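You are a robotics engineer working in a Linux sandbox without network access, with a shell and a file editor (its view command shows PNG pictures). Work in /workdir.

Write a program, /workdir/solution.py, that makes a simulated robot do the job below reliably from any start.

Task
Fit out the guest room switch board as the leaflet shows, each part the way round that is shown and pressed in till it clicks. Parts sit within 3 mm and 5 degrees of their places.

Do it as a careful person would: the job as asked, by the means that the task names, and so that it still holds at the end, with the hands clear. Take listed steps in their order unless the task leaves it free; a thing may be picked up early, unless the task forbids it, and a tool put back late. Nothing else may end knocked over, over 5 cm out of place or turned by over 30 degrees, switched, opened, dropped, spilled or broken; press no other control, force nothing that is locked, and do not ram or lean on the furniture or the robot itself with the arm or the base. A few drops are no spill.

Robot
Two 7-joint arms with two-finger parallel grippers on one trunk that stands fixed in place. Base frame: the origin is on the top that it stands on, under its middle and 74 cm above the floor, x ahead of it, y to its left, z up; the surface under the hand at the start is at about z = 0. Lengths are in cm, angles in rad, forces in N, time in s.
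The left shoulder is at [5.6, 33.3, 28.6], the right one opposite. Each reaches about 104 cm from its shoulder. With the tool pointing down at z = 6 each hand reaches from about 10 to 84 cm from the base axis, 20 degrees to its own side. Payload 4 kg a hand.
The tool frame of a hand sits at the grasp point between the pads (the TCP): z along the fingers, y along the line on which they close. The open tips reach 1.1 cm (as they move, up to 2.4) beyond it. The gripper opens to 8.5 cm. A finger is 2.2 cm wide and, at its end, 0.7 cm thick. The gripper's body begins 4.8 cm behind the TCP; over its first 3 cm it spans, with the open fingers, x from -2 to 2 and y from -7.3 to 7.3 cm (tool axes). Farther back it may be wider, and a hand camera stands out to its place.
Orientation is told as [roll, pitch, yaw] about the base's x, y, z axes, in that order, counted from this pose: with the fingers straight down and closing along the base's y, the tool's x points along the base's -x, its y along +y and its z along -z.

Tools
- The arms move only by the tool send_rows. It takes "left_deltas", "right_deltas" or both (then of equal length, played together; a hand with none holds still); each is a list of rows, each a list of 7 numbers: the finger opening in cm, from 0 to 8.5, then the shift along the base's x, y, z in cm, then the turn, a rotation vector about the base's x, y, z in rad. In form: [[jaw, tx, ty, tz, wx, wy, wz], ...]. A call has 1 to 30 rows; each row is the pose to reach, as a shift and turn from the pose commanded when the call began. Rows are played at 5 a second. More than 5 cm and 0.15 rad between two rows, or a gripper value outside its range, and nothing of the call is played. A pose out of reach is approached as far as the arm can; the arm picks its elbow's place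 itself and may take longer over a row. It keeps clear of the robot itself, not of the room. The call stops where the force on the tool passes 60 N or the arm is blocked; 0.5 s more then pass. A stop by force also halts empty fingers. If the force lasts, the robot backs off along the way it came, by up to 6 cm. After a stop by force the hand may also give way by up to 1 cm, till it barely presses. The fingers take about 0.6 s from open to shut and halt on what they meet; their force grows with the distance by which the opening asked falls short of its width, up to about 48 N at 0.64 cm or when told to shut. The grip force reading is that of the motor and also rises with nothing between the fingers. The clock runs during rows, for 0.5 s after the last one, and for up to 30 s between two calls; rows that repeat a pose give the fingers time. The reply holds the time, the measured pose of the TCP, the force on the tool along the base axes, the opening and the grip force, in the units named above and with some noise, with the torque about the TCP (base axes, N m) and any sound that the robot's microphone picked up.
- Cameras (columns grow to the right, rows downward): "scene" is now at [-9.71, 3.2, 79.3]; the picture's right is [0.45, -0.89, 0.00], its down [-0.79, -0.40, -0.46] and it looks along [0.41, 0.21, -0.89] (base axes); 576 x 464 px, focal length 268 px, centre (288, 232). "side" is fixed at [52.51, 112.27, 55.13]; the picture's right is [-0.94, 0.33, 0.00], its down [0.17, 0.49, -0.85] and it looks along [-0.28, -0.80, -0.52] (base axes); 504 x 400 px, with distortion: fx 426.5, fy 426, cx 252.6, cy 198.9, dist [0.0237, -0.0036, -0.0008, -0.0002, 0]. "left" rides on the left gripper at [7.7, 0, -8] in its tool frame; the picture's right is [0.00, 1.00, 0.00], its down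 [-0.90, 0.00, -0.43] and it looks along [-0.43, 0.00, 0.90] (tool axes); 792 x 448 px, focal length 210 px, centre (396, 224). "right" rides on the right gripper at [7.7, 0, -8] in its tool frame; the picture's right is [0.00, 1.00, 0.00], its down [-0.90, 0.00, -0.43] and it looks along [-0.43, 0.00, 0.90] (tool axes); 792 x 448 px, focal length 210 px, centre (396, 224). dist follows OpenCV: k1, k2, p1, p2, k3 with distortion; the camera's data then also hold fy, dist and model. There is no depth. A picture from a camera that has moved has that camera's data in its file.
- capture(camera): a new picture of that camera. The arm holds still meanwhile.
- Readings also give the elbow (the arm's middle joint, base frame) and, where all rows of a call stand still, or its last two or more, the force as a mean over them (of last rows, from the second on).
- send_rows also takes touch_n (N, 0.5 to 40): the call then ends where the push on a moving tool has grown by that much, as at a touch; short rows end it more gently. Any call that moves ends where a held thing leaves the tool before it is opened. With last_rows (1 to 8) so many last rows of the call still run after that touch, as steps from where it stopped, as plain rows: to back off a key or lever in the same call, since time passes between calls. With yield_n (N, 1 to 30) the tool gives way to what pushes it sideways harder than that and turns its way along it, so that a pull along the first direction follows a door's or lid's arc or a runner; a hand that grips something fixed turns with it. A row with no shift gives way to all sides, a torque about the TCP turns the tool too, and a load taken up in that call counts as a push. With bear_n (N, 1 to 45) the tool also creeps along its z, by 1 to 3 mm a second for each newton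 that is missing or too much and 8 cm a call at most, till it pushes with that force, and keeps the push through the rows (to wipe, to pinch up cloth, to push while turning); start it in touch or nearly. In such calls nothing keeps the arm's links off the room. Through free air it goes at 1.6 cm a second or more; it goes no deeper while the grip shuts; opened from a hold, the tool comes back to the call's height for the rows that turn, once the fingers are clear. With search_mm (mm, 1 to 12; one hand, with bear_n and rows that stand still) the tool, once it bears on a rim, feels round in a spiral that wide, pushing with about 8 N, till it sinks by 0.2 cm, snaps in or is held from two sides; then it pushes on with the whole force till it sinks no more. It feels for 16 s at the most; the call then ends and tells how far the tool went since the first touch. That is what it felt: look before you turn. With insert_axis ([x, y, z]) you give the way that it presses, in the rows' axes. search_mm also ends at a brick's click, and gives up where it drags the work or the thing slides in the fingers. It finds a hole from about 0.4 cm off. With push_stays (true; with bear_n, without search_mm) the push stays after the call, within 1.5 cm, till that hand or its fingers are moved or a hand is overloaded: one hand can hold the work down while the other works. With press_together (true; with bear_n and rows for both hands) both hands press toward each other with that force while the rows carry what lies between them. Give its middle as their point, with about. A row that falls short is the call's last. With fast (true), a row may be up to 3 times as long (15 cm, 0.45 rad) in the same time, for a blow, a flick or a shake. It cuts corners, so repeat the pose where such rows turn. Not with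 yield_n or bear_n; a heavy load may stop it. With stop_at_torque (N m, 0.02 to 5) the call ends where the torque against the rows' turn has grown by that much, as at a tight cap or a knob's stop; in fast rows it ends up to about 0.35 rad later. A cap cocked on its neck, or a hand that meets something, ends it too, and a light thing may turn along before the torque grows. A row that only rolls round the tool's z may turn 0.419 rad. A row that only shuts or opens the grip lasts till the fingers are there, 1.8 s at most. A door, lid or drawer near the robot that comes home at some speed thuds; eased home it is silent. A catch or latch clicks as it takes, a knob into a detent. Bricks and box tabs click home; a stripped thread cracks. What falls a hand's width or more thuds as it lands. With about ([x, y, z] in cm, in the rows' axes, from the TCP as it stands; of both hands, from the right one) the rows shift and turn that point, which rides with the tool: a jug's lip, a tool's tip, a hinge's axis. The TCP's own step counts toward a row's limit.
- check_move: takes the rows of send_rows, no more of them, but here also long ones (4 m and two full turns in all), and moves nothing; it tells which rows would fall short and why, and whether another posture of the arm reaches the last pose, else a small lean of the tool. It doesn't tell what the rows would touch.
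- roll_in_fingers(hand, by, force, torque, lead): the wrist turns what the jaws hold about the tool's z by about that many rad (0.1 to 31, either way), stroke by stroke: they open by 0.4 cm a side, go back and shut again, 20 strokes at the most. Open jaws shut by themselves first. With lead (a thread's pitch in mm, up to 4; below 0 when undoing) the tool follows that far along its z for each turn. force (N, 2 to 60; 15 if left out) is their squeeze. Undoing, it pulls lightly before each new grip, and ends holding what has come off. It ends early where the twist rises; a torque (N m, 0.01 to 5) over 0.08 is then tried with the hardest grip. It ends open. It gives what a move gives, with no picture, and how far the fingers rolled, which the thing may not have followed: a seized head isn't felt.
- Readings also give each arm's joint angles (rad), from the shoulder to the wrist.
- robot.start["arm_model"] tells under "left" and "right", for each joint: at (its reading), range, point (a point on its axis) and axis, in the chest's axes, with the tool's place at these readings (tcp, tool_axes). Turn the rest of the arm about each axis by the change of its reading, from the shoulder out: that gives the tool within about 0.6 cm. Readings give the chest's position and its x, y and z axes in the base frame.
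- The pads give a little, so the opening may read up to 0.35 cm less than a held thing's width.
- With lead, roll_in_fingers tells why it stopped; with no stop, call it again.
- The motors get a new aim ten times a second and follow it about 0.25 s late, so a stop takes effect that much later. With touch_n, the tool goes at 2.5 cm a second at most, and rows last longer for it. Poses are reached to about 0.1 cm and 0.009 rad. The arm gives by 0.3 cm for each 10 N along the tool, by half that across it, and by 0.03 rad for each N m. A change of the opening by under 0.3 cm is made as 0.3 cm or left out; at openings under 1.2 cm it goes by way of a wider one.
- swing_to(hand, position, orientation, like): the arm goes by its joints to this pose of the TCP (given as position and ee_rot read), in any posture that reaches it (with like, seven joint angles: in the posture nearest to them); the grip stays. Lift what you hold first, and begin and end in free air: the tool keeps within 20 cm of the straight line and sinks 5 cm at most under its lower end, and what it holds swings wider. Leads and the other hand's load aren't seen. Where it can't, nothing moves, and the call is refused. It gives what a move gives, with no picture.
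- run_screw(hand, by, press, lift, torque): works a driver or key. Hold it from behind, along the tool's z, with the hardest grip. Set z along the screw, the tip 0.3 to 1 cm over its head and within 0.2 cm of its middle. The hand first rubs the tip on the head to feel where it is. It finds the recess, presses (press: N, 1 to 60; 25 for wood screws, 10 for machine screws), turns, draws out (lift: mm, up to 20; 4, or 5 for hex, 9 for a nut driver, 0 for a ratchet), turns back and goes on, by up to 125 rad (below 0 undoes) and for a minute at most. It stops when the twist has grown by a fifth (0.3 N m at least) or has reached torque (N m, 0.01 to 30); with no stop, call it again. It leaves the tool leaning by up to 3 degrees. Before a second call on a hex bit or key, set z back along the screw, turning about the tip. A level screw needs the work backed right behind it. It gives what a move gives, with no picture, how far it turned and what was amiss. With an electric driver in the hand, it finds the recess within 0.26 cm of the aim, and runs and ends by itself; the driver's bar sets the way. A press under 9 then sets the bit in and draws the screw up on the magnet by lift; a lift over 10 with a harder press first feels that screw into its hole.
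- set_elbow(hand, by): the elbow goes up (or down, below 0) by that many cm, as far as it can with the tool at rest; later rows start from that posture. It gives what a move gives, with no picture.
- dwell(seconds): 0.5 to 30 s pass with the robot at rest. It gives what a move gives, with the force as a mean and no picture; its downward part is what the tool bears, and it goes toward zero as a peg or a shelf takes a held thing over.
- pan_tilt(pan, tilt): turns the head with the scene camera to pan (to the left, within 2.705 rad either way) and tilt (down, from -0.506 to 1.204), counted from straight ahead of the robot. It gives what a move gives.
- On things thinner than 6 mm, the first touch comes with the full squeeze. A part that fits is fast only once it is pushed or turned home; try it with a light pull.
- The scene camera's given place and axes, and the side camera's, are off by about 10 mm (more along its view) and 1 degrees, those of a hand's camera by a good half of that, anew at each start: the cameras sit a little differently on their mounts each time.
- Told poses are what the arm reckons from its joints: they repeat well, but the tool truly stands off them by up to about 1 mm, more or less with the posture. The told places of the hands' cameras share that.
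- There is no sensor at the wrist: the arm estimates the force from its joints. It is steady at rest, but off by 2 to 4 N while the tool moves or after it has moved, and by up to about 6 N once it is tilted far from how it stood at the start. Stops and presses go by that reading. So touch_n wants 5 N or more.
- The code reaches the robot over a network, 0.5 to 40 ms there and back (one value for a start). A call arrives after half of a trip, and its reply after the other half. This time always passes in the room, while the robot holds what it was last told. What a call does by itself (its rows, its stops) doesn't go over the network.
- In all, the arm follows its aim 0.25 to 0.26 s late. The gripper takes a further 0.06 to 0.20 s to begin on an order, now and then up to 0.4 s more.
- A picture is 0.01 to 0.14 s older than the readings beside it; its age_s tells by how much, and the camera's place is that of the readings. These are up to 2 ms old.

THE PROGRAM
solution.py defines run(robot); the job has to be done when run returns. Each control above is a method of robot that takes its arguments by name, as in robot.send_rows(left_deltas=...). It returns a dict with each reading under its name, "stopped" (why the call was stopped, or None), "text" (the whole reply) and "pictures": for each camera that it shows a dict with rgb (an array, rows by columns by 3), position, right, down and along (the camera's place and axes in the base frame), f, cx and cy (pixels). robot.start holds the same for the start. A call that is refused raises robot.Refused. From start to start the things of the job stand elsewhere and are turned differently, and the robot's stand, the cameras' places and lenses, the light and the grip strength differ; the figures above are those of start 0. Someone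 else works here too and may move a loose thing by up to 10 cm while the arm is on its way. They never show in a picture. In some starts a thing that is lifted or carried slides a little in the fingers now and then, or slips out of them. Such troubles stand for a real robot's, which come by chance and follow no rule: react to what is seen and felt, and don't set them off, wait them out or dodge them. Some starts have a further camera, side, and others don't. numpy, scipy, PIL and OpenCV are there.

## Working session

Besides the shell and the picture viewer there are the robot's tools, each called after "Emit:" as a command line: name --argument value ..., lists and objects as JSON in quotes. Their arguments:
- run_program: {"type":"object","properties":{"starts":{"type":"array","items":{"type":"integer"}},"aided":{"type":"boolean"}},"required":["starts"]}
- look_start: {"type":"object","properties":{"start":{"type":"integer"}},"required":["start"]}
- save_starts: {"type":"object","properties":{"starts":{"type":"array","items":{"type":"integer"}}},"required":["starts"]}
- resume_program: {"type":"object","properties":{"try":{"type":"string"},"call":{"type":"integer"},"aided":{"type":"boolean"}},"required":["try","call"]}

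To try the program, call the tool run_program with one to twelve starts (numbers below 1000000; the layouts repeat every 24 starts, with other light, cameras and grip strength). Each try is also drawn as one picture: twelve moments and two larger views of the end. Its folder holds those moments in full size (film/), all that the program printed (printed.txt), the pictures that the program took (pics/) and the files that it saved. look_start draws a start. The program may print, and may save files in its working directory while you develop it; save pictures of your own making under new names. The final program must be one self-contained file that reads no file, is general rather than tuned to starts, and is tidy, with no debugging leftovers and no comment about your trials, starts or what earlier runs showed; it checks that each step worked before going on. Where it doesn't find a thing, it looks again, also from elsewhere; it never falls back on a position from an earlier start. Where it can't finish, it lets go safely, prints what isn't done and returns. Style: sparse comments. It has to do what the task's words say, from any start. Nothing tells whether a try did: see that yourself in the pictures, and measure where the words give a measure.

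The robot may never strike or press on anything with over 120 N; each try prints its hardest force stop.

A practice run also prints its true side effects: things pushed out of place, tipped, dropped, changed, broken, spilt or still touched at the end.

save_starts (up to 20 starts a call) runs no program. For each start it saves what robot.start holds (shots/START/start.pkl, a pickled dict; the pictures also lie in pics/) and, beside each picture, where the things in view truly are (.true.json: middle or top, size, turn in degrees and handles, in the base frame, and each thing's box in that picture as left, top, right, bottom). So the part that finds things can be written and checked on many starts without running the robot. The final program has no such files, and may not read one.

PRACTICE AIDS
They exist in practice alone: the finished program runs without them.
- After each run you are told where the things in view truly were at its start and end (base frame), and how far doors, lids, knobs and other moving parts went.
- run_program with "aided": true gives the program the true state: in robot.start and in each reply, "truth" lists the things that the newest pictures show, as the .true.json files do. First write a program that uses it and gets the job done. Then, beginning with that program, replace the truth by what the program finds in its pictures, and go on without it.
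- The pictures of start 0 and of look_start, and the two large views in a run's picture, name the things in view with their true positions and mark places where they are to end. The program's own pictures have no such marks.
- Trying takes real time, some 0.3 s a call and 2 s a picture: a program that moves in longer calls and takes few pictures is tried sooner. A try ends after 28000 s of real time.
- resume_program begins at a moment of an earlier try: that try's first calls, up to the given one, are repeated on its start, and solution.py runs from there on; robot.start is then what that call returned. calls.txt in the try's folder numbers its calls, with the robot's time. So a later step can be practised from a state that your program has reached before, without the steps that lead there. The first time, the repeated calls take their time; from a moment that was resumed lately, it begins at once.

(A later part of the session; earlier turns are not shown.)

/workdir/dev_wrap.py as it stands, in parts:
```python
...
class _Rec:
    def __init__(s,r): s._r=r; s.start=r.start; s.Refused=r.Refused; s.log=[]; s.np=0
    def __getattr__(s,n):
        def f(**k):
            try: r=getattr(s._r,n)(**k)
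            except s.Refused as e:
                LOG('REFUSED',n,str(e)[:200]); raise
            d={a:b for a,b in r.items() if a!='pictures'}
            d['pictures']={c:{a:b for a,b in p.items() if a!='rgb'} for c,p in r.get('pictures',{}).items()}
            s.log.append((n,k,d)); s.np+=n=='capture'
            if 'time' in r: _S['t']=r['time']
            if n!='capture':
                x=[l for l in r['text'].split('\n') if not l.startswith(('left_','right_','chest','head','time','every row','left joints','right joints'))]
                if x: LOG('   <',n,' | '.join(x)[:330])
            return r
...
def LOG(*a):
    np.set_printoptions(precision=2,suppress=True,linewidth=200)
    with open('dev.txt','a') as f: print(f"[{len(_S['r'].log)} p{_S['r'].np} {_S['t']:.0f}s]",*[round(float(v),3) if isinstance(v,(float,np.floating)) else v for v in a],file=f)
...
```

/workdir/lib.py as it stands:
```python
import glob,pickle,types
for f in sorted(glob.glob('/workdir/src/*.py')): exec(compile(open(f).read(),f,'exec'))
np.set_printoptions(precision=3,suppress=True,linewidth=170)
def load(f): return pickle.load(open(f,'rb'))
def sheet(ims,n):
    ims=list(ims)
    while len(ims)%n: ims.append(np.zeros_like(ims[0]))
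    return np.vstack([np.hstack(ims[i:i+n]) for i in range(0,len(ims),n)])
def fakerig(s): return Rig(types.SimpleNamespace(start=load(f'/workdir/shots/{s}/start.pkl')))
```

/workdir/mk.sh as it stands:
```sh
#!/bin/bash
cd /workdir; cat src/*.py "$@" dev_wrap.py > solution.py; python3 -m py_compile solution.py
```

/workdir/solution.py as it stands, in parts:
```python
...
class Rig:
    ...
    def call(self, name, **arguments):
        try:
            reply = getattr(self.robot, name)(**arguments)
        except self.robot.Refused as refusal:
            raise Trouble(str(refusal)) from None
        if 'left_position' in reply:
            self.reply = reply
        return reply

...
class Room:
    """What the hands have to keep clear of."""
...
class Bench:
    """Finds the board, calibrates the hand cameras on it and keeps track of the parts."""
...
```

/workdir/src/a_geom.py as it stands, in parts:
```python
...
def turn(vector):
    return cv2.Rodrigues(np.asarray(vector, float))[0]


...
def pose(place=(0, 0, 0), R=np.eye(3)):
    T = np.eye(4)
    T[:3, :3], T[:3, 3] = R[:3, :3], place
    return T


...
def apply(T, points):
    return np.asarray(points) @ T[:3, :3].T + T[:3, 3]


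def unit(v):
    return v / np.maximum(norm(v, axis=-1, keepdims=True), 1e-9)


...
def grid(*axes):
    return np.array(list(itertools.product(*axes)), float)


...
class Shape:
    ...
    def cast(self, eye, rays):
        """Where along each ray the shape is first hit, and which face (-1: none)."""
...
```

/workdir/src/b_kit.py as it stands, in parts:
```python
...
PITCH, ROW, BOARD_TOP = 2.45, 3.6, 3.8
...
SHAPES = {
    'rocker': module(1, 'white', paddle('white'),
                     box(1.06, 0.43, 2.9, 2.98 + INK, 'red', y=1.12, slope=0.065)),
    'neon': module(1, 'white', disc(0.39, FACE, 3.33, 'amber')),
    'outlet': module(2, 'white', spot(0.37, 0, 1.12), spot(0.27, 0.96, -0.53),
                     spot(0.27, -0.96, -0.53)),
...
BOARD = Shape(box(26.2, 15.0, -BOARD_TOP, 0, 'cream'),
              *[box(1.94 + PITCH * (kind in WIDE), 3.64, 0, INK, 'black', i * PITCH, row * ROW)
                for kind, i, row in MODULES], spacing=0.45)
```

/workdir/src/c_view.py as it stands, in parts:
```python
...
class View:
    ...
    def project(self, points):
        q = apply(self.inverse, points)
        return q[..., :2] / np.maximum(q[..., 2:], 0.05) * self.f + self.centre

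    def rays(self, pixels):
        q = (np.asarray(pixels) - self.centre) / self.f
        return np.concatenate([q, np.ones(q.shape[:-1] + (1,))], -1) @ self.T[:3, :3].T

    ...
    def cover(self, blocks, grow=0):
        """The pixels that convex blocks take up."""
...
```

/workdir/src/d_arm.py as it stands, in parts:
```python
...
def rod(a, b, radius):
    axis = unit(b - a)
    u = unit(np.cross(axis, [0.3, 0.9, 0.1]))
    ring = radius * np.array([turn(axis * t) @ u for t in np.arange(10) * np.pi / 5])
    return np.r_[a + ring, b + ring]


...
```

Emit:
run_program --starts '[6,15,22]' --aided true

```text
start 6: the program ran to its end; ended at 82 s after 72 calls; force stops 0; side effects: none; picture: runs/007_start6/film.png
truly, at the start (base frame, cm): neon indicator middle [32.5, 50.5, 1.2], turned 163.0 degrees; rocker switch middle [52.9, 55.1, 1.4], turned -112.0 degrees; rocker switch middle [28.6, 42.2, 1.4], turned 83.0 degrees; rocker switch middle [18.2, 34.7, 1.4], turned 105.0 degrees; rocker switch middle [12.1, 23.8, 1.4], turned -140.0 degrees; rocker switch middle [45.1, 23.8, 1.4], turned 25.0 degrees; rocker switch middle [49.3, 63.3, 1.4], turned -11.0 degrees; rocker switch middle [12.1, 39.9, 1.4], turned -162.0 degrees; rocker switch middle [7.4, 62.5, 1.4], turned 65.0 degrees; grey fuse holder middle [36.5, 41.5, 1.4], turned 58.0 degrees; fan regulator middle [43.4, 10.4, 1.8], turned 150.0 degrees; blue chime switch middle [19.6, 47.7, 1.4], turned 66.0 degrees; three-pin outlet middle [42.1, 30.6, 1.4], turned -88.0 degrees; black aerial outlet middle [41.5, 48.1, 1.4], turned 118.0 degrees; three-pin outlet middle [19.0, 21.5, 1.4], turned -154.0 degrees; brown fan knob middle [13.5, 4.4, 0.7], turned 115.0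 degrees
truly, at the end (base frame, cm): neon indicator middle [32.5, 50.5, 1.2], turned 163.0 degrees; rocker switch middle [52.9, 55.1, 1.4], turned -112.0 degrees; rocker switch middle [28.6, 42.2, 1.4], turned 83.0 degrees; rocker switch middle [18.2, 34.7, 1.4], turned 105.0 degrees; rocker switch middle [12.1, 23.8, 1.4], turned -140.0 degrees; rocker switch middle [45.1, 23.8, 1.4], turned 25.0 degrees; rocker switch middle [49.3, 63.3, 1.4], turned -11.0 degrees; rocker switch middle [12.1, 39.9, 1.4], turned -162.0 degrees; rocker switch middle [7.4, 62.5, 1.4], turned 65.0 degrees; grey fuse holder middle [36.5, 41.5, 1.4], turned 58.0 degrees; fan regulator middle [43.4, 10.4, 1.8], turned 150.0 degrees; blue chime switch middle [19.6, 47.7, 1.4], turned 66.0 degrees; three-pin outlet middle [42.1, 30.6, 1.4], turned -88.0 degrees; black aerial outlet middle [41.5, 48.1, 1.4], turned 118.0 degrees; three-pin outlet middle [19.0, 21.5, 1.4], turned -154.0 degrees; brown fan knob middle [13.5, 4.4, 0.7], turned 115.0 degrees

start 15: the program ran to its end; ended at 71 s after 67 calls; force stops 0; side effects: none; picture: runs/007_start15/film.png
truly, at the start (base frame, cm): neon indicator middle [41.9, 75.8, 1.2], turned 164.0 degrees; rocker switch middle [36.2, 54.0, 1.4], turned -168.0 degrees; rocker switch middle [-1.2, 59.2, 1.4], turned 85.0 degrees; rocker switch middle [34.2, 61.2, 1.4], turned -96.0 degrees; rocker switch middle [44.3, 64.1, 1.4], turned 180.0 degrees; rocker switch middle [48.7, 79.9, 1.4], turned 11.0 degrees; rocker switch middle [20.1, 87.7, 1.4], turned -93.0 degrees; rocker switch middle [41.9, 56.7, 1.4], turned 146.0 degrees; rocker switch middle [8.1, 62.4, 1.4], turned 13.0 degrees; grey fuse holder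 middle [19.1, 72.4, 1.4], turned 169.0 degrees; fan regulator middle [24.5, 60.5, 1.8], turned 88.0 degrees; blue chime switch middle [23.7, 78.0, 1.4], turned 92.0 degrees; three-pin outlet middle [34.9, 69.2, 1.4], turned 68.0 degrees; black aerial outlet middle [5.4, 43.2, 1.4], turned 56.0 degrees; three-pin outlet middle [38.0, 34.9, 1.4], turned 8.0 degrees; brown fan knob middle [12.2, 43.8, 0.7], turned -68.0 degrees
truly, at the end (base frame, cm): neon indicator middle [41.9, 75.8, 1.2], turned 164.0 degrees; rocker switch middle [36.2, 54.0, 1.4], turned -168.0 degrees; rocker switch middle [-1.2, 59.2, 1.4], turned 85.0 degrees; rocker switch middle [34.2, 61.2, 1.4], turned -96.0 degrees; rocker switch middle [44.3, 64.1, 1.4], turned 180.0 degrees; rocker switch middle [48.7, 79.9, 1.4], turned 11.0 degrees; rocker switch middle [20.1, 87.7, 1.4], turned -93.0 degrees; rocker switch middle [41.9, 56.7, 1.4], turned 146.0 degrees; rocker switch middle [8.1, 62.4, 1.4], turned 13.0 degrees; grey fuse holder middle [19.1, 72.4, 1.4], turned 169.0 degrees; fan regulator middle [24.5, 60.5, 1.8], turned 88.0 degrees; blue chime switch middle [23.7, 78.0, 1.4], turned 92.0 degrees; three-pin outlet middle [34.9, 69.2, 1.4], turned 68.0 degrees; black aerial outlet middle [5.4, 43.2, 1.4], turned 56.0 degrees; three-pin outlet middle [38.0, 34.9, 1.4], turned 8.0 degrees; brown fan knob middle [12.2, 43.8, 0.7], turned -68.0 degrees

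start 22: the program ran to its end; ended at 82 s after 72 calls; force stops 0; side effects: none; picture: runs/007_start22/film.png
truly, at the start (base frame, cm): neon indicator middle [35.4, 43.1, 1.2], turned -100.0 degrees; rocker switch middle [45.4, 59.3, 1.4], turned -20.0 degrees; rocker switch middle [12.1, 23.3, 1.4], turned -87.0 degrees; rocker switch middle [3.8, 20.3, 1.4], turned 52.0 degrees; rocker switch middle [38.4, 32.5, 1.4], turned -146.0 degrees; rocker switch middle [42.5, 49.9, 1.4], turned 5.0 degrees; rocker switch middle [32.2, 35.7, 1.4], turned -100.0 degrees; rocker switch middle [26.8, 45.5, 1.4], turned -23.0 degrees; grey fuse holder middle [20.5, 32.4, 1.4], turned 123.0 degrees; fan regulator middle [42.0, 12.6, 1.8], turned -37.0 degrees; blue chime switch middle [13.0, 61.4, 1.4], turned 104.0 degrees; three-pin outlet middle [40.3, 21.2, 1.4], turned -64.0 degrees; black aerial outlet middle [21.6, 41.1, 1.4], turned -16.0 degrees; three-pin outlet middle [10.5, 4.9, 1.4], turned -21.0 degrees; brown fan knob middle [40.8, 5.6, 0.7], turned -133.0 degrees; red lens middle [38.3, -3.3, 0.6], turned -35.0 degrees
truly, at the end (base frame, cm): neon indicator middle [35.4, 43.1, 1.2], turned -100.0 degrees; rocker switch middle [45.4, 59.3, 1.4], turned -20.0 degrees; rocker switch middle [9.0, 45.9, 1.4], turned 27.0 degrees; rocker switch middle [12.1, 23.3, 1.4], turned -87.0 degrees; rocker switch middle [3.8, 20.3, 1.4], turned 52.0 degrees; rocker switch middle [38.4, 32.5, 1.4], turned -146.0 degrees; rocker switch middle [42.5, 49.9, 1.4], turned 5.0 degrees; rocker switch middle [32.2, 35.7, 1.4], turned -100.0 degrees; rocker switch middle [26.8, 45.5, 1.4], turned -23.0 degrees; grey fuse holder middle [20.5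, 32.4, 1.4], turned 123.0 degrees; fan regulator middle [42.0, 12.6, 1.8], turned -37.0 degrees; blue chime switch middle [13.0, 61.4, 1.4], turned 104.0 degrees; three-pin outlet middle [40.3, 21.2, 1.4], turned -64.0 degrees; black aerial outlet middle [21.6, 41.1, 1.4], turned -16.0 degrees; three-pin outlet middle [10.5, 4.9, 1.4], turned -21.0 degrees; brown fan knob middle [40.8, 5.6, 0.7], turned -133.0 degrees
```

```bash
cd /workdir; for d in $(ls -d runs/* | tail -3); do echo $d; cut -c1-260 $d/dev.txt | head -20; done
```

```text
runs/007_start15
[31 p10 39s] [24.99 36.94  3.8 ] -0.002 [(array([-0.1 , -0.14,  0.15,  0.36,  0.04,  0.04]), array([ 0.03, -0.02,  0.02]), array([ 0.02, -0.1 ,  0.05])), (array([ 0.17, -0.59, -0.99, -0.53,  0.48,  0.57]), array([-0.03,  0.02,  0.04]), array([ 0.15, -0.01, -0.
[31 p10 39s] 10 [0.03 0.02 0.04 0.06 0.04 0.02]
[67 p21 71s] real 59.073 cpu 2.775
runs/007_start22
[14 p3 20s]    < set_elbow right hand out of reach, approached as far as the arm can: row 1
[35 p10 48s] [25.05 16.99  3.8 ] -0.001 [(array([ 0.07,  0.23, -0.57,  0.34, -0.4 ,  0.13]), array([ 0.01,  0.  , -0.02]), array([0.09, 0.04, 0.02])), (array([ 0.05, -0.15,  0.95,  0.01, -0.14, -0.23]), array([-0.01, -0.  , -0.02]), array([-0.04,  0.09, -0.1 ]
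[35 p10 48s] 10 [0.02 0.02 0.03 0.02 0.04 0.01]
[54 p15 68s]    < set_elbow left hand out of reach, approached as far as the arm can: row 1
[72 p21 82s] real 66.8 cpu 2.726
runs/007_start6
[14 p3 20s]    < set_elbow right hand out of reach, approached as far as the arm can: row 1
[35 p10 48s] [30.01 22.04  3.8 ] -0.0 [(array([-0.3 , -0.92,  0.57, -0.37, -0.14,  0.51]), array([0.03, 0.03, 0.01]), array([0.1 , 0.04, 0.  ])), (array([-0.32, -0.27,  0.48, -0.31, -0.47, -0.11]), array([-0.03, -0.03,  0.04]), array([-0.06,  0.09, -0.07]))]
[35 p10 48s] 10 [0.02 0.02 0.02 0.03 0.03 0.01]
[54 p15 68s]    < set_elbow left hand out of reach, approached as far as the arm can: row 1
[72 p21 82s] real 65.901 cpu 2.683
```

Emit:
run_program --starts '[1,2,8,9,10,12,20]' --aided true

```text
start 1: the program ran to its end; ended at 74 s after 67 calls; force stops 0; side effects: none; picture: runs/008_start1/film.png
truly, at the start (base frame, cm): neon indicator middle [15.3, 69.8, 1.2], turned 19.0 degrees; rocker switch middle [33.2, 56.6, 1.4], turned 108.0 degrees; rocker switch middle [27.5, 65.1, 1.4], turned -83.0 degrees; rocker switch middle [23.9, 49.2, 1.4], turned -70.0 degrees; rocker switch middle [35.7, 50.8, 1.4], turned 138.0 degrees; rocker switch middle [7.5, 47.2, 1.4], turned -105.0 degrees; rocker switch middle [40.6, 59.2, 1.4], turned -84.0 degrees; rocker switch middle [44.2, 63.9, 1.4], turned -90.0 degrees; rocker switch middle [42.1, 50.4, 1.4], turned -34.0 degrees; grey fuse holder middle [34.7, 65.5, 1.4], turned 171.0 degrees; fan regulator middle [43.3, 33.8, 1.8], turned 90.0 degrees; blue chime switch middle [20.4, 62.8, 1.4], turned -178.0 degrees; three-pin outlet middle [47.4, 41.3, 1.4], turned -176.0 degrees; black aerial outlet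 middle [15.9, 39.4, 1.4], turned -94.0 degrees; three-pin outlet middle [16.7, 30.4, 1.4], turned -39.0 degrees; brown fan knob middle [43.3, 24.3, 0.7], turned -7.0 degrees
truly, at the end (base frame, cm): neon indicator middle [15.3, 69.8, 1.2], turned 19.0 degrees; rocker switch middle [33.2, 56.6, 1.4], turned 108.0 degrees; rocker switch middle [27.5, 65.1, 1.4], turned -83.0 degrees; rocker switch middle [23.9, 49.2, 1.4], turned -70.0 degrees; rocker switch middle [35.7, 50.8, 1.4], turned 138.0 degrees; rocker switch middle [7.5, 47.2, 1.4], turned -105.0 degrees; rocker switch middle [40.6, 59.2, 1.4], turned -84.0 degrees; rocker switch middle [44.2, 63.9, 1.4], turned -90.0 degrees; rocker switch middle [42.1, 50.4, 1.4], turned -34.0 degrees; grey fuse holder middle [34.7, 65.5, 1.4], turned 171.0 degrees; fan regulator middle [43.3, 33.8, 1.8], turned 90.0 degrees; blue chime switch middle [20.4, 62.8, 1.4], turned -178.0 degrees; three-pin outlet middle [47.4, 41.3, 1.4], turned -176.0 degrees; black aerial outlet middle [15.9, 39.4, 1.4], turned -94.0 degrees; three-pin outlet middle [16.7, 30.4, 1.4], turned -39.0 degrees; brown fan knob middle [43.3, 24.3, 0.7], turned -7.0 degrees

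start 2: the program ran to its end; ended at 86 s after 72 calls; force stops 0; side effects: none; picture: runs/008_start2/film.png
truly, at the start (base frame, cm): neon indicator middle [49.8, 60.6, 1.2], turned 149.0 degrees; rocker switch middle [34.2, 61.8, 1.4], turned 112.0 degrees; rocker switch middle [36.8, 55.9, 1.4], turned 180.0 degrees; rocker switch middle [14.8, 41.3, 1.4], turned -3.0 degrees; rocker switch middle [50.3, 50.7, 1.4], turned 16.0 degrees; rocker switch middle [14.4, 24.5, 1.4], turned 13.0 degrees; rocker switch middle [46.8, 70.0, 1.4], turned -4.0 degrees; rocker switch middle [36.3, 46.0, 1.4], turned -175.0 degrees; rocker switch middle [12.5, 67.0, 1.4], turned 113.0 degrees; grey fuse holder middle [16.4, 33.4, 1.4], turned -33.0 degrees; fan regulator middle [45.2, 26.7, 1.8], turned -77.0 degrees; blue chime switch middle [23.6, 51.1, 1.4], turned 33.0 degrees; three-pin outlet middle [31.1, 55.4, 1.4], turned -79.0 degrees; black aerial outlet middle [31.9, 69.7, 1.4], turned -132.0 degrees; three-pin outlet middle [46.4, 14.5, 1.4], turned -62.0 degrees; brown fan knob middle [15.2, 4.1, 0.7], turned -106.0 degrees
truly, at the end (base frame, cm): neon indicator middle [49.8, 60.6, 1.2], turned 149.0 degrees; rocker switch middle [34.2, 61.8, 1.4], turned 112.0 degrees; rocker switch middle [36.8, 55.9, 1.4], turned 180.0 degrees; rocker switch middle [14.8, 41.3, 1.4], turned -3.0 degrees; rocker switch middle [50.3, 50.7, 1.4], turned 16.0 degrees; rocker switch middle [14.4, 24.5, 1.4], turned 13.0 degrees; rocker switch middle [46.8, 70.0, 1.4], turned -4.0 degrees; rocker switch middle [36.3, 46.0, 1.4], turned -175.0 degrees; rocker switch middle [12.5, 67.0, 1.4], turned 113.0 degrees; grey fuse holder middle [16.4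, 33.4, 1.4], turned -33.0 degrees; fan regulator middle [45.2, 26.7, 1.8], turned -77.0 degrees; blue chime switch middle [23.6, 51.1, 1.4], turned 33.0 degrees; three-pin outlet middle [31.1, 55.4, 1.4], turned -79.0 degrees; black aerial outlet middle [31.9, 69.7, 1.4], turned -132.0 degrees; three-pin outlet middle [46.4, 14.5, 1.4], turned -62.0 degrees; brown fan knob middle [15.2, 4.1, 0.7], turned -106.0 degrees

start 8: the program ran to its end; ended at 87 s after 74 calls; force stops 0; side effects: none; picture: runs/008_start8/film.png
truly, at the start (base frame, cm): neon indicator middle [20.2, 56.7, 1.2], turned -19.0 degrees; rocker switch middle [33.1, 59.0, 1.4], turned -134.0 degrees; rocker switch middle [15.0, 38.6, 1.4], turned -6.0 degrees; rocker switch middle [24.2, 42.1, 1.4], turned 92.0 degrees; rocker switch middle [40.2, 60.3, 1.4], turned 74.0 degrees; rocker switch middle [38.8, 41.5, 1.4], turned 120.0 degrees; rocker switch middle [52.6, 68.4, 1.4], turned -7.0 degrees; rocker switch middle [43.5, 25.2, 1.4], turned 70.0 degrees; rocker switch middle [14.4, 28.9, 1.4], turned -29.0 degrees; grey fuse holder middle [35.2, 52.9, 1.4], turned -118.0 degrees; fan regulator middle [40.0, 6.7, 1.8], turned 173.0 degrees; blue chime switch middle [26.5, 51.0, 1.4], turned -161.0 degrees; three-pin outlet middle [45.9, 33.2, 1.4], turned 148.0 degrees; black aerial outlet middle [50.4, 55.8, 1.4], turned -179.0 degrees; three-pin outlet middle [46.7, 18.2, 1.4], turned 84.0 degrees; brown fan knob middle [19.7, 13.2, 0.7], turned 47.0 degrees
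truly, at the end (base frame, cm): neon indicator middle [20.2, 56.7, 1.2], turned -19.0 degrees; rocker switch middle [33.1, 59.0, 1.4], turned -134.0 degrees; rocker switch middle [15.0, 38.6, 1.4], turned -6.0 degrees; rocker switch middle [24.2, 42.1, 1.4], turned 92.0 degrees; rocker switch middle [40.2, 60.3, 1.4], turned 74.0 degrees; rocker switch middle [38.8, 41.5, 1.4], turned 120.0 degrees; rocker switch middle [52.6, 68.4, 1.4], turned -7.0 degrees; rocker switch middle [43.5, 25.2, 1.4], turned 70.0 degrees; rocker switch middle [14.4, 28.9, 1.4], turned -29.0 degrees; grey fuse holder middle [35.2, 52.9, 1.4], turned -118.0 degrees; fan regulator middle [40.0, 6.7, 1.8], turned 173.0 degrees; blue chime switch middle [26.5, 51.0, 1.4], turned -161.0 degrees; three-pin outlet middle [45.9, 33.2, 1.4], turned 148.0 degrees; black aerial outlet middle [50.4, 55.8, 1.4], turned -179.0 degrees; three-pin outlet middle [46.7, 18.2, 1.4], turned 84.0 degrees; brown fan knob middle [19.7, 13.2, 0.7], turned 47.0 degrees

start 9: the program ran to its end; ended at 82 s after 71 calls; force stops 0; side effects: none; picture: runs/008_start9/film.png
truly, at the start (base frame, cm): neon indicator middle [28.8, 56.8, 1.2], turned 8.0 degrees; rocker switch middle [26.5, 67.4, 1.4], turned -66.0 degrees; rocker switch middle [46.8, 59.0, 1.4], turned -155.0 degrees; rocker switch middle [7.6, 43.3, 1.4], turned -51.0 degrees; rocker switch middle [46.7, 72.0, 1.4], turned -124.0 degrees; rocker switch middle [38.8, 49.7, 1.4], turned -14.0 degrees; rocker switch middle [21.7, 49.9, 1.4], turned 14.0 degrees; rocker switch middle [22.0, 80.5, 1.4], turned -19.0 degrees; rocker switch middle [34.4, 59.7, 1.4], turned -88.0 degrees; grey fuse holder middle [19.0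, 66.6, 1.4], turned 59.0 degrees; fan regulator middle [41.0, 33.7, 1.8], turned -107.0 degrees; blue chime switch middle [14.5, 43.9, 1.4], turned -164.0 degrees; three-pin outlet middle [45.5, 44.6, 1.4], turned 96.0 degrees; black aerial outlet middle [10.9, 62.3, 1.4], turned 173.0 degrees; three-pin outlet middle [46.5, 25.8, 1.4], turned -150.0 degrees; brown fan knob middle [15.2, 29.8, 0.7], turned -1.0 degrees
truly, at the end (base frame, cm): neon indicator middle [28.8, 56.8, 1.2], turned 8.0 degrees; rocker switch middle [26.5, 67.4, 1.4], turned -66.0 degrees; rocker switch middle [46.8, 59.0, 1.4], turned -155.0 degrees; rocker switch middle [7.6, 43.3, 1.4], turned -51.0 degrees; rocker switch middle [46.7, 72.0, 1.4], turned -124.0 degrees; rocker switch middle [38.8, 49.7, 1.4], turned -14.0 degrees; rocker switch middle [21.7, 49.9, 1.4], turned 14.0 degrees; rocker switch middle [22.0, 80.5, 1.4], turned -19.0 degrees; rocker switch middle [34.4, 59.7, 1.4], turned -88.0 degrees; grey fuse holder middle [19.0, 66.6, 1.4], turned 59.0 degrees; fan regulator middle [41.0, 33.7, 1.8], turned -107.0 degrees; blue chime switch middle [14.5, 43.9, 1.4], turned -164.0 degrees; three-pin outlet middle [45.5, 44.6, 1.4], turned 96.0 degrees; black aerial outlet middle [10.9, 62.3, 1.4], turned 173.0 degrees; three-pin outlet middle [46.5, 25.8, 1.4], turned -150.0 degrees; brown fan knob middle [15.2, 29.8, 0.7], turned -1.0 degrees

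start 10: the program ran to its end; ended at 73 s after 67 calls; force stops 0; side effects: none; picture: runs/008_start10/film.png
truly, at the start (base frame, cm): neon indicator middle [38.6, 59.9, 1.2], turned 113.0 degrees; rocker switch middle [11.9, 66.2, 1.4], turned 157.0 degrees; rocker switch middle [11.5, 80.6, 1.4], turned -117.0 degrees; rocker switch middle [49.2, 61.7, 1.4], turned 41.0 degrees; rocker switch middle [31.8, 68.2, 1.4], turned 5.0 degrees; rocker switch middle [7.7, 48.8, 1.4], turned 167.0 degrees; rocker switch middle [19.2, 37.9, 1.4], turned -81.0 degrees; rocker switch middle [12.4, 41.9, 1.4], turned 117.0 degrees; rocker switch middle [44.3, 72.5, 1.4], turned -131.0 degrees; grey fuse holder middle [30.0, 55.9, 1.4], turned -129.0 degrees; fan regulator middle [44.0, 30.6, 1.8], turned 49.0 degrees; blue chime switch middle [30.5, 79.9, 1.4], turned -34.0 degrees; three-pin outlet middle [40.8, 42.2, 1.4], turned 26.0 degrees; black aerial outlet middle [46.3, 51.7, 1.4], turned 10.0 degrees; three-pin outlet middle [49.2, 2.5, 1.4], turned 92.0 degrees; brown fan knob middle [39.8, 12.8, 0.7], turned 24.0 degrees
truly, at the end (base frame, cm): neon indicator middle [38.6, 59.9, 1.2], turned 113.0 degrees; rocker switch middle [11.9, 66.2, 1.4], turned 157.0 degrees; rocker switch middle [11.5, 80.6, 1.4], turned -117.0 degrees; rocker switch middle [49.2, 61.7, 1.4], turned 41.0 degrees; rocker switch middle [31.8, 68.2, 1.4], turned 5.0 degrees; rocker switch middle [7.7, 48.8, 1.4], turned 167.0 degrees; rocker switch middle [19.2, 37.9, 1.4], turned -81.0 degrees; rocker switch middle [12.4, 41.9, 1.4], turned 117.0 degrees; rocker switch middle [44.3, 72.5, 1.4], turned -131.0 degrees; grey fuse holder middle [30.0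, 55.9, 1.4], turned -129.0 degrees; fan regulator middle [44.0, 30.6, 1.8], turned 49.0 degrees; blue chime switch middle [30.5, 79.9, 1.4], turned -34.0 degrees; three-pin outlet middle [40.8, 42.2, 1.4], turned 26.0 degrees; black aerial outlet middle [46.3, 51.7, 1.4], turned 10.0 degrees; three-pin outlet middle [49.2, 2.5, 1.4], turned 92.0 degrees; brown fan knob middle [39.8, 12.8, 0.7], turned 24.0 degrees

start 12: the program ran to its end; ended at 73 s after 67 calls; force stops 0; side effects: none; picture: runs/008_start12/film.png
truly, at the start (base frame, cm): neon indicator middle [38.2, 50.2, 1.2], turned -165.0 degrees; rocker switch middle [18.8, 71.6, 1.4], turned -116.0 degrees; rocker switch middle [24.7, 54.2, 1.4], turned 117.0 degrees; rocker switch middle [15.4, 61.0, 1.4], turned -149.0 degrees; rocker switch middle [36.7, 68.4, 1.4], turned 123.0 degrees; rocker switch middle [10.7, 46.3, 1.4], turned -8.0 degrees; rocker switch middle [55.7, 68.4, 1.4], turned 30.0 degrees; rocker switch middle [45.9, 73.5, 1.4], turned -71.0 degrees; rocker switch middle [35.9, 76.5, 1.4], turned -167.0 degrees; grey fuse holder middle [44.7, 33.2, 1.4], turned 120.0 degrees; fan regulator middle [45.8, 21.2, 1.8], turned -90.0 degrees; blue chime switch middle [56.7, 61.9, 1.4], turned 58.0 degrees; three-pin outlet middle [43.7, 59.8, 1.4], turned 161.0 degrees; black aerial outlet middle [46.5, 52.2, 1.4], turned 16.0 degrees; three-pin outlet middle [14.1, 13.0, 1.4], turned -152.0 degrees; brown fan knob middle [20.1, 44.8, 0.7], turned -45.0 degrees
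truly, at the end (base frame, cm): neon indicator middle [38.2, 50.2, 1.2], turned -165.0 degrees; rocker switch middle [18.8, 71.6, 1.4], turned -116.0 degrees; rocker switch middle [24.7, 54.2, 1.4], turned 117.0 degrees; rocker switch middle [15.4, 61.0, 1.4], turned -149.0 degrees; rocker switch middle [36.7, 68.4, 1.4], turned 123.0 degrees; rocker switch middle [10.7, 46.3, 1.4], turned -8.0 degrees; rocker switch middle [55.7, 68.4, 1.4], turned 30.0 degrees; rocker switch middle [45.9, 73.5, 1.4], turned -71.0 degrees; rocker switch middle [35.9, 76.5, 1.4], turned -167.0 degrees; grey fuse holder middle [44.7, 33.2, 1.4], turned 120.0 degrees; fan regulator middle [45.8, 21.2, 1.8], turned -90.0 degrees; blue chime switch middle [56.7, 61.9, 1.4], turned 58.0 degrees; three-pin outlet middle [43.7, 59.8, 1.4], turned 161.0 degrees; black aerial outlet middle [46.5, 52.2, 1.4], turned 16.0 degrees; three-pin outlet middle [14.1, 13.0, 1.4], turned -152.0 degrees; brown fan knob middle [20.1, 44.8, 0.7], turned -45.0 degrees

start 20: the program ran to its end; ended at 74 s after 67 calls; force stops 0; side effects: none; picture: runs/008_start20/film.png
truly, at the start (base frame, cm): neon indicator middle [40.5, 77.5, 1.2], turned -118.0 degrees; rocker switch middle [19.9, 64.0, 1.4], turned -26.0 degrees; rocker switch middle [16.5, 43.6, 1.4], turned 112.0 degrees; rocker switch middle [17.9, 28.5, 1.4], turned -100.0 degrees; rocker switch middle [32.8, 50.3, 1.4], turned 83.0 degrees; rocker switch middle [42.8, 63.5, 1.4], turned 38.0 degrees; rocker switch middle [30.7, 81.4, 1.4], turned 7.0 degrees; rocker switch middle [49.6, 64.2, 1.4], turned 14.0 degrees; rocker switch middle [2.0, 55.0, 1.4], turned -8.0 degrees; grey fuse holder middle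 [42.5, 56.7, 1.4], turned -71.0 degrees; fan regulator middle [42.8, 33.5, 1.8], turned 56.0 degrees; blue chime switch middle [32.9, 72.2, 1.4], turned 151.0 degrees; three-pin outlet middle [25.3, 52.0, 1.4], turned 161.0 degrees; black aerial outlet middle [33.3, 62.2, 1.4], turned -63.0 degrees; three-pin outlet middle [19.5, 7.0, 1.4], turned 12.0 degrees; brown fan knob middle [16.4, 37.3, 0.7], turned -176.0 degrees
truly, at the end (base frame, cm): neon indicator middle [40.5, 77.5, 1.2], turned -118.0 degrees; rocker switch middle [19.9, 64.0, 1.4], turned -26.0 degrees; rocker switch middle [16.5, 43.6, 1.4], turned 112.0 degrees; rocker switch middle [17.9, 28.5, 1.4], turned -100.0 degrees; rocker switch middle [32.8, 50.3, 1.4], turned 83.0 degrees; rocker switch middle [42.8, 63.5, 1.4], turned 38.0 degrees; rocker switch middle [30.7, 81.4, 1.4], turned 7.0 degrees; rocker switch middle [49.6, 64.2, 1.4], turned 14.0 degrees; rocker switch middle [2.0, 55.0, 1.4], turned -8.0 degrees; grey fuse holder middle [42.5, 56.7, 1.4], turned -71.0 degrees; fan regulator middle [42.8, 33.5, 1.8], turned 56.0 degrees; blue chime switch middle [32.9, 72.2, 1.4], turned 151.0 degrees; three-pin outlet middle [25.3, 52.0, 1.4], turned 161.0 degrees; black aerial outlet middle [33.3, 62.2, 1.4], turned -63.0 degrees; three-pin outlet middle [19.5, 7.0, 1.4], turned 12.0 degrees; brown fan knob middle [16.4, 37.3, 0.7], turned -176.0 degrees
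```

```bash
cd /workdir
cat >> lib.py <<'E'
def replay(d):
    """views of a recorded run, with its calibration"""
    L=load(d+'/log.pkl'); fs=[f for f in sorted(glob.glob(d+'/pics/*.png'),key=lambda f:int(f.split('/')[-1].split('_')[0])) if '/000_' not in f]
    b=Bench.__new__(Bench); Bench.__init__(b,types.SimpleNamespace(start=L['start']))
    for a in b.arms: a.mount,a.offset=L['cal'][a.side]
    b.room=Room(L['board'],L['leaflet'],[b.left.shoulder,b.right.shoulder,np.zeros(3)])
    caps=[];rep=L['start'];truth=L['start'].get('truth')
    for n,k,r in L['log']:
        if 'left_position' in r: rep=r
        if n=='capture': caps.append((k['camera'],r,rep))
    def view(i):
        cam,r,rep=caps[i]; b.rig.reply=rep
        v=b.rig.view(cam,dict(r['pictures'][cam],rgb=cv2.imread(fs[i])[...,::-1])); v.truth=r.get('truth'); v.file=fs[i]; return v
    return b,view,len(caps),L
E
for d in runs/008*; do grep -v set_elbow $d/dev.txt | cut -c1-60 | tr '\n' ' '; echo; done
python3 -c "
from lib import *
b,view,n,L=replay('runs/008_start20')
ims=[]
for i in list(range(10,n))+[2]:
    v=view(i); im=v.rgb[...,::-1].copy(); im[v.blocked,2]+=70; ims.append(cv2.resize(im[:380].clip(0,255).astype(np.uint8),None,fx=.7,fy=.7))
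cv2.imwrite('v/a.png',sheet(ims,3))
"
```

```text
[31 p10 40s] [30.09 31.97  3.8 ] 0.0 [(array([ 0.6 ,  0.1 ,  [31 p10 40s] 10 [0.02 0.02 0.02 0.01 0.01 0.01] [67 p21 74s] real 58.739 cpu 2.828 
[31 p10 40s] [29.94 31.98  3.8 ] -0.001 [(array([-0.25, -0.2 [31 p10 40s] 10 [0.02 0.02 0.04 0.03 0.05 0.01] [67 p21 72s] real 58.383 cpu 2.731 
[31 p10 40s] [29.99 32.02  3.8 ] 0.001 [(array([-0.03,  0.15 [31 p10 40s] 10 [0.03 0.01 0.04 0.04 0.03 0.01] [67 p21 73s] real 58.379 cpu 2.743 
[36 p10 52s] [29.99 21.98  3.8 ] -0.0 [(array([ 0.98, -0.53, [36 p10 52s] 10 [ 0.06  2.36  0.04  0.02  0.04 37.68] [72 p21 86s] real 67.548 cpu 2.854 
[31 p10 40s] [29.96 32.01  3.8 ] -0.001 [(array([-0.31,  0.4 [31 p10 40s] 10 [0.02 0.03 0.02 0.02 0.03 0.01] [67 p21 74s] real 58.902 cpu 2.776 
[37 p10 53s] [29.99 22.02  3.8 ] 0.001 [(array([-0.53,  0.23 [37 p10 53s] 10 [0.03 0.02 0.02 0.02 0.03 0.  ] [74 p21 87s] real 66.015 cpu 2.762 
[35 p10 48s] [29.98 31.99  3.8 ] 0.002 [(array([ 0.53, -0.58 [35 p10 48s] 10 [0.04 0.01 0.03 0.03 0.05 0.01] [71 p21 82s] real 61.741 cpu 2.779 
```

View /workdir/v/a.png

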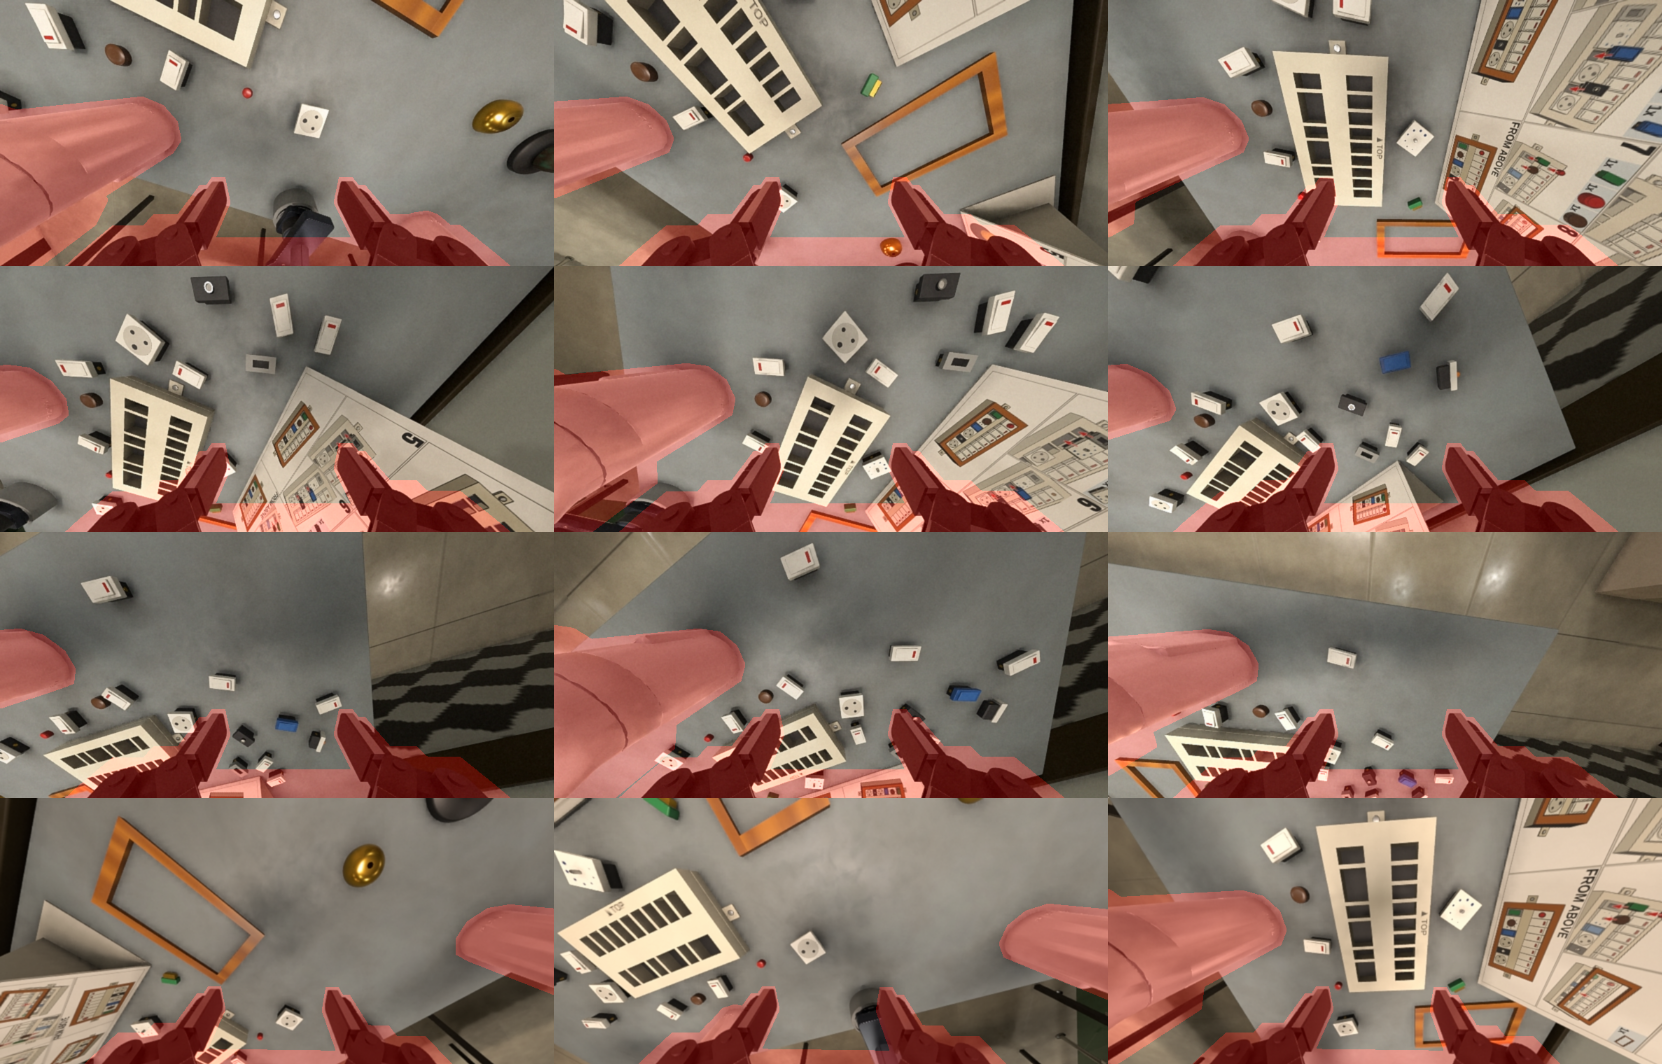

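```bash
cd /workdir; cat >> src/f_room.py <<'E'

    def fixtures(self):
        """The board with its lugs, the leaflet with its prop and the head's post, as blocks."""
        return [apply(self.board, BOARD.hulls[0]),
                apply(self.board, grid((-15.7, 15.7), (-1.4, 1.4), (-BOARD_TOP, 0.6 - BOARD_TOP))),
                apply(self.leaflet, np.r_[grid((-0.4, 17), (-21.3, 21.3), (-0.6, 0.2)),
                                          grid((14.3,), (-21.3, 21.3), (26,))]),
                rod(np.zeros(3), 25 * Z, 5.0)]
E
cat > src/e_sight.py <<'E'


# ---------------------------------------------------------------- colours

TONE = np.array([[1 / 3, 1, 0], [1 / 3, -1, -1], [1 / 3, 0, 1]], np.float32)


def grade(view, room):
    """Give the view its colours relative to the table's own, and the table's extent."""
    tone = np.log(view.rgb + 12) @ TONE
    view.fixed = view.cover(room.fixtures(), 2)
    height, width = tone.shape[:2]
    small = cv2.resize(tone, (width // 4, height // 4), interpolation=cv2.INTER_AREA)
    ground = view.ground(np.stack(np.meshgrid(*map(np.arange, small.shape[1::-1])), -1) * 4 + 1.5)
    x, y, _ = np.moveaxis(apply(inv(room.leaflet), ground), -1, 0)
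    usable = ~(view.blocked | view.fixed)[2::4, 2::4] & (x < 15) & (norm(ground - view.eye, axis=2) < 90)
    sure = usable & (ground[..., 0] > 0) & (np.abs(y) < 50)
    table = np.median(small[sure if sure.sum() > 200 else ~view.blocked[2::4, 2::4]], axis=0)
    for sigma in (20, 8, 4):
        weight = usable * np.exp(-(((small - table) / [0.3, 0.055, 0.055]) ** 2).sum(2))
        weight = cv2.erode(weight, np.ones((2, 2)))[..., None]
        spread = cv2.GaussianBlur(np.dstack([weight * small, weight]), (0, 0), sigma)
        table = (spread[..., :3] + 0.01 * table) / (spread[..., 3:] + 0.01)
    view.tone = tone - cv2.resize(table.astype(np.float32), (width, height))
    plain = cv2.erode((weight > 0.3).astype(np.uint8), np.ones((3, 3), np.uint8)) | sure
    _, labels = cv2.connectedComponents(plain)
    top = np.argwhere(np.isin(labels, np.unique(labels[sure])))[:, ::-1] * 4 + 2
    view.table = np.zeros((height, width), np.uint8)
    if len(top):
        cv2.fillConvexPoly(view.table, cv2.convexHull(top.astype(np.int32)), 1)
    return view
E
cat >> lib.py <<'E'
NAMES={'rocker switch':'rocker','neon indicator':'neon','grey fuse holder':'fuse holder','fan regulator':'regulator','blue chime switch':'chime','three-pin outlet':'outlet','black aerial outlet':'aerial','brown fan knob':'knob','red lens':'lens'}
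def true_parts(L):
    D={}
    for T in [L['start'].get('truth')]+[r.get('truth') for n,k,r in L['log']]:
        for t in T or []: D[(t['name'],round(t['centre'][0]/2),round(t['centre'][1]/2))]=t
    out=[]
    for t in D.values():
        if t['name'] not in NAMES: print(t); continue
        T=pose(t['centre'],turn(Z*np.radians(t['yaw']))@turn(-Y*np.radians(t['tilt'])))@pose([0,0,-t['size'][2]/2])
        if not any(norm(T[:3,3]-o[1][:3,3])<.5 for o in out): out.append((NAMES[t['name']],T))
    return out
SURV=sorted(glob.glob('/workdir/runs/00[78]_*'))
E
cat > st.py <<'E'
from lib import *
import collections
D=collections.defaultdict(list); ims=[]
for d in SURV:
    b,view,n,L=replay(d); P=true_parts(L)
    for i in range(n):
        v=grade(view(i),b.room)
        if i==13+len(ims)%3 and len(ims)<9 and d!=globals().get('last'): last=d; im=np.clip(110*np.exp(v.tone@inv(TONE)),0,255)[...,::-1].astype(np.uint8); im[(v.table==0)|v.fixed|v.blocked]//=3; ims.append(cv2.resize(im[:340],None,fx=.65,fy=.65))
        m=(v.table>0)&~v.fixed&~v.blocked&~v.cover([apply(T,SHAPES[k].corners) for k,T in P],2)
        D['table'].append(v.tone[m][::200]); D['near'].append(v.tone[m&v.cover([apply(T,SHAPES[k].corners) for k,T in P],6)][::20])
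        t=v.tone; e=lambda x:cv2.erode((x&m).astype(np.uint8),np.ones((3,3)))>0
        g=e(t[...,1]<-.25); D['green'].append(t[g]); ng=cv2.dilate(g.astype(np.uint8),np.ones((25,25)))>0
        D['brass'].append(t[e(ng&(t[...,2]<-.3)&(t[...,1]>.05))]); D['wood'].append(t[e(~ng&(t[...,1]>.3)&(t[...,2]<-.2))][::20])
        for k,T in P:
            S=SHAPES[k]; u=v.project(apply(T,S.corners)); c=unit(v.eye-T[:3,3])
            if c[2]<.7 or u.min()<2 or u[:,0].max()>788 or u[:,1].max()>250: continue
            px=grid(np.arange(int(u[:,0].min()),u[:,0].max()),np.arange(int(u[:,1].min()),u[:,1].max()))
            F=[S.cast(apply(inv(T),v.eye),v.rays(px+o)@T[:3,:3])[1] for o in ((0,0),(.8,0),(-.8,0),(0,.8),(0,-.8))]
            M=np.array(S.material+['-']); ok=np.all([M[f]==M[F[0]] for f in F],0)&(F[0]>=0); px=px.astype(int); ok&=~v.fixed[px[:,1],px[:,0]]&~v.blocked[px[:,1],px[:,0]]
            up=(S.normals[F[0]]@T[2,:3])>.6
            for mm in set(S.material):
                for uu in (0,1): D[mm+(' top' if uu else ' side')].append(v.tone[px[:,1],px[:,0]][ok&(M[F[0]]==mm)&(up==uu)])
for k in sorted(D):
    x=np.vstack(D[k])
    if len(x)>20: p=np.percentile(x,[4,50,96],axis=0); print(f'{k:12s}',len(x),p[:,0].round(2),p[:,1].round(2),p[:,2].round(2))
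cv2.imwrite('v/a.png',sheet(ims,3))
E
time python3 st.py
```

```text
amber side   115 [-0.64 -0.18  0.07] [0.28 0.43 0.48] [-0.55 -0.42 -0.2 ]
amber top    387 [-0.37 -0.05  0.14] [0.26 0.42 0.5 ] [-0.6  -0.37 -0.18]
black side   61406 [-1.58 -1.25 -0.59] [-0.02  0.02  0.11] [-0.22 -0.02  0.03]
black top    43703 [-1.13 -0.57 -0.31] [0.01 0.04 0.07] [-0.04  0.    0.03]
blue side    4735 [-0.97 -0.63 -0.14] [-0.39 -0.27 -0.12] [0.21 0.37 0.46]
blue top     22565 [-0.35 -0.12  0.09] [-0.42 -0.3  -0.13] [0.27 0.39 0.45]
brass        10860 [-1.02 -0.42  0.23] [0.16 0.25 0.31] [-1.03 -0.86 -0.61]
brown side   6079 [-1.38 -1.06 -0.45] [0.05 0.21 0.31] [-0.23 -0.14 -0.03]
brown top    21610 [-0.67 -0.49 -0.03] [0.14 0.29 0.37] [-0.31 -0.19 -0.06]
green        30053 [-1.16 -0.38 -0.16] [-0.71 -0.57 -0.36] [-0.47 -0.39 -0.28]
grey side    6910 [-0.77 -0.39  0.08] [-0.01  0.01  0.04] [-0.05 -0.02 -0.  ]
grey top     26597 [0.   0.13 0.21] [0.01 0.03 0.04] [-0.03 -0.02 -0.  ]
ink top      6122 [-0.77 -0.34  0.48] [-0.11  0.04  0.08] [-0.09 -0.03  0.28]
metal side   1988 [-1.2   0.01  0.39] [0.01 0.04 0.07] [-0.06 -0.03  0.02]
metal top    3139 [-0.23  0.21  0.55] [0.01 0.04 0.07] [-0.05 -0.03  0.03]
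near         67591 [-0.4  -0.05  0.03] [-0.01  0.    0.01] [-0.01  0.    0.01]
red side     439 [-1.23 -0.99 -0.7 ] [0.53 0.89 1.08] [-0.09 -0.06 -0.02]
red top      7194 [-0.51 -0.1   0.46] [0.17 0.58 1.2 ] [-0.15 -0.06 -0.01]
table        135503 [-0.21  0.    0.04] [-0.01  0.    0.04] [-0.03 -0.    0.01]
white side   86735 [-0.41  0.06  0.54] [0.01 0.04 0.06] [-0.08 -0.04 -0.01]
white top    478176 [0.3  0.54 0.68] [-0.01  0.05  0.06] [-0.05 -0.03  0.04]
wood         23830 [-1.09 -0.28 -0.05] [0.34 0.45 0.51] [-0.78 -0.56 -0.32]
real	0m15.585s
user	0m23.390s
sys	0m0.432s
```

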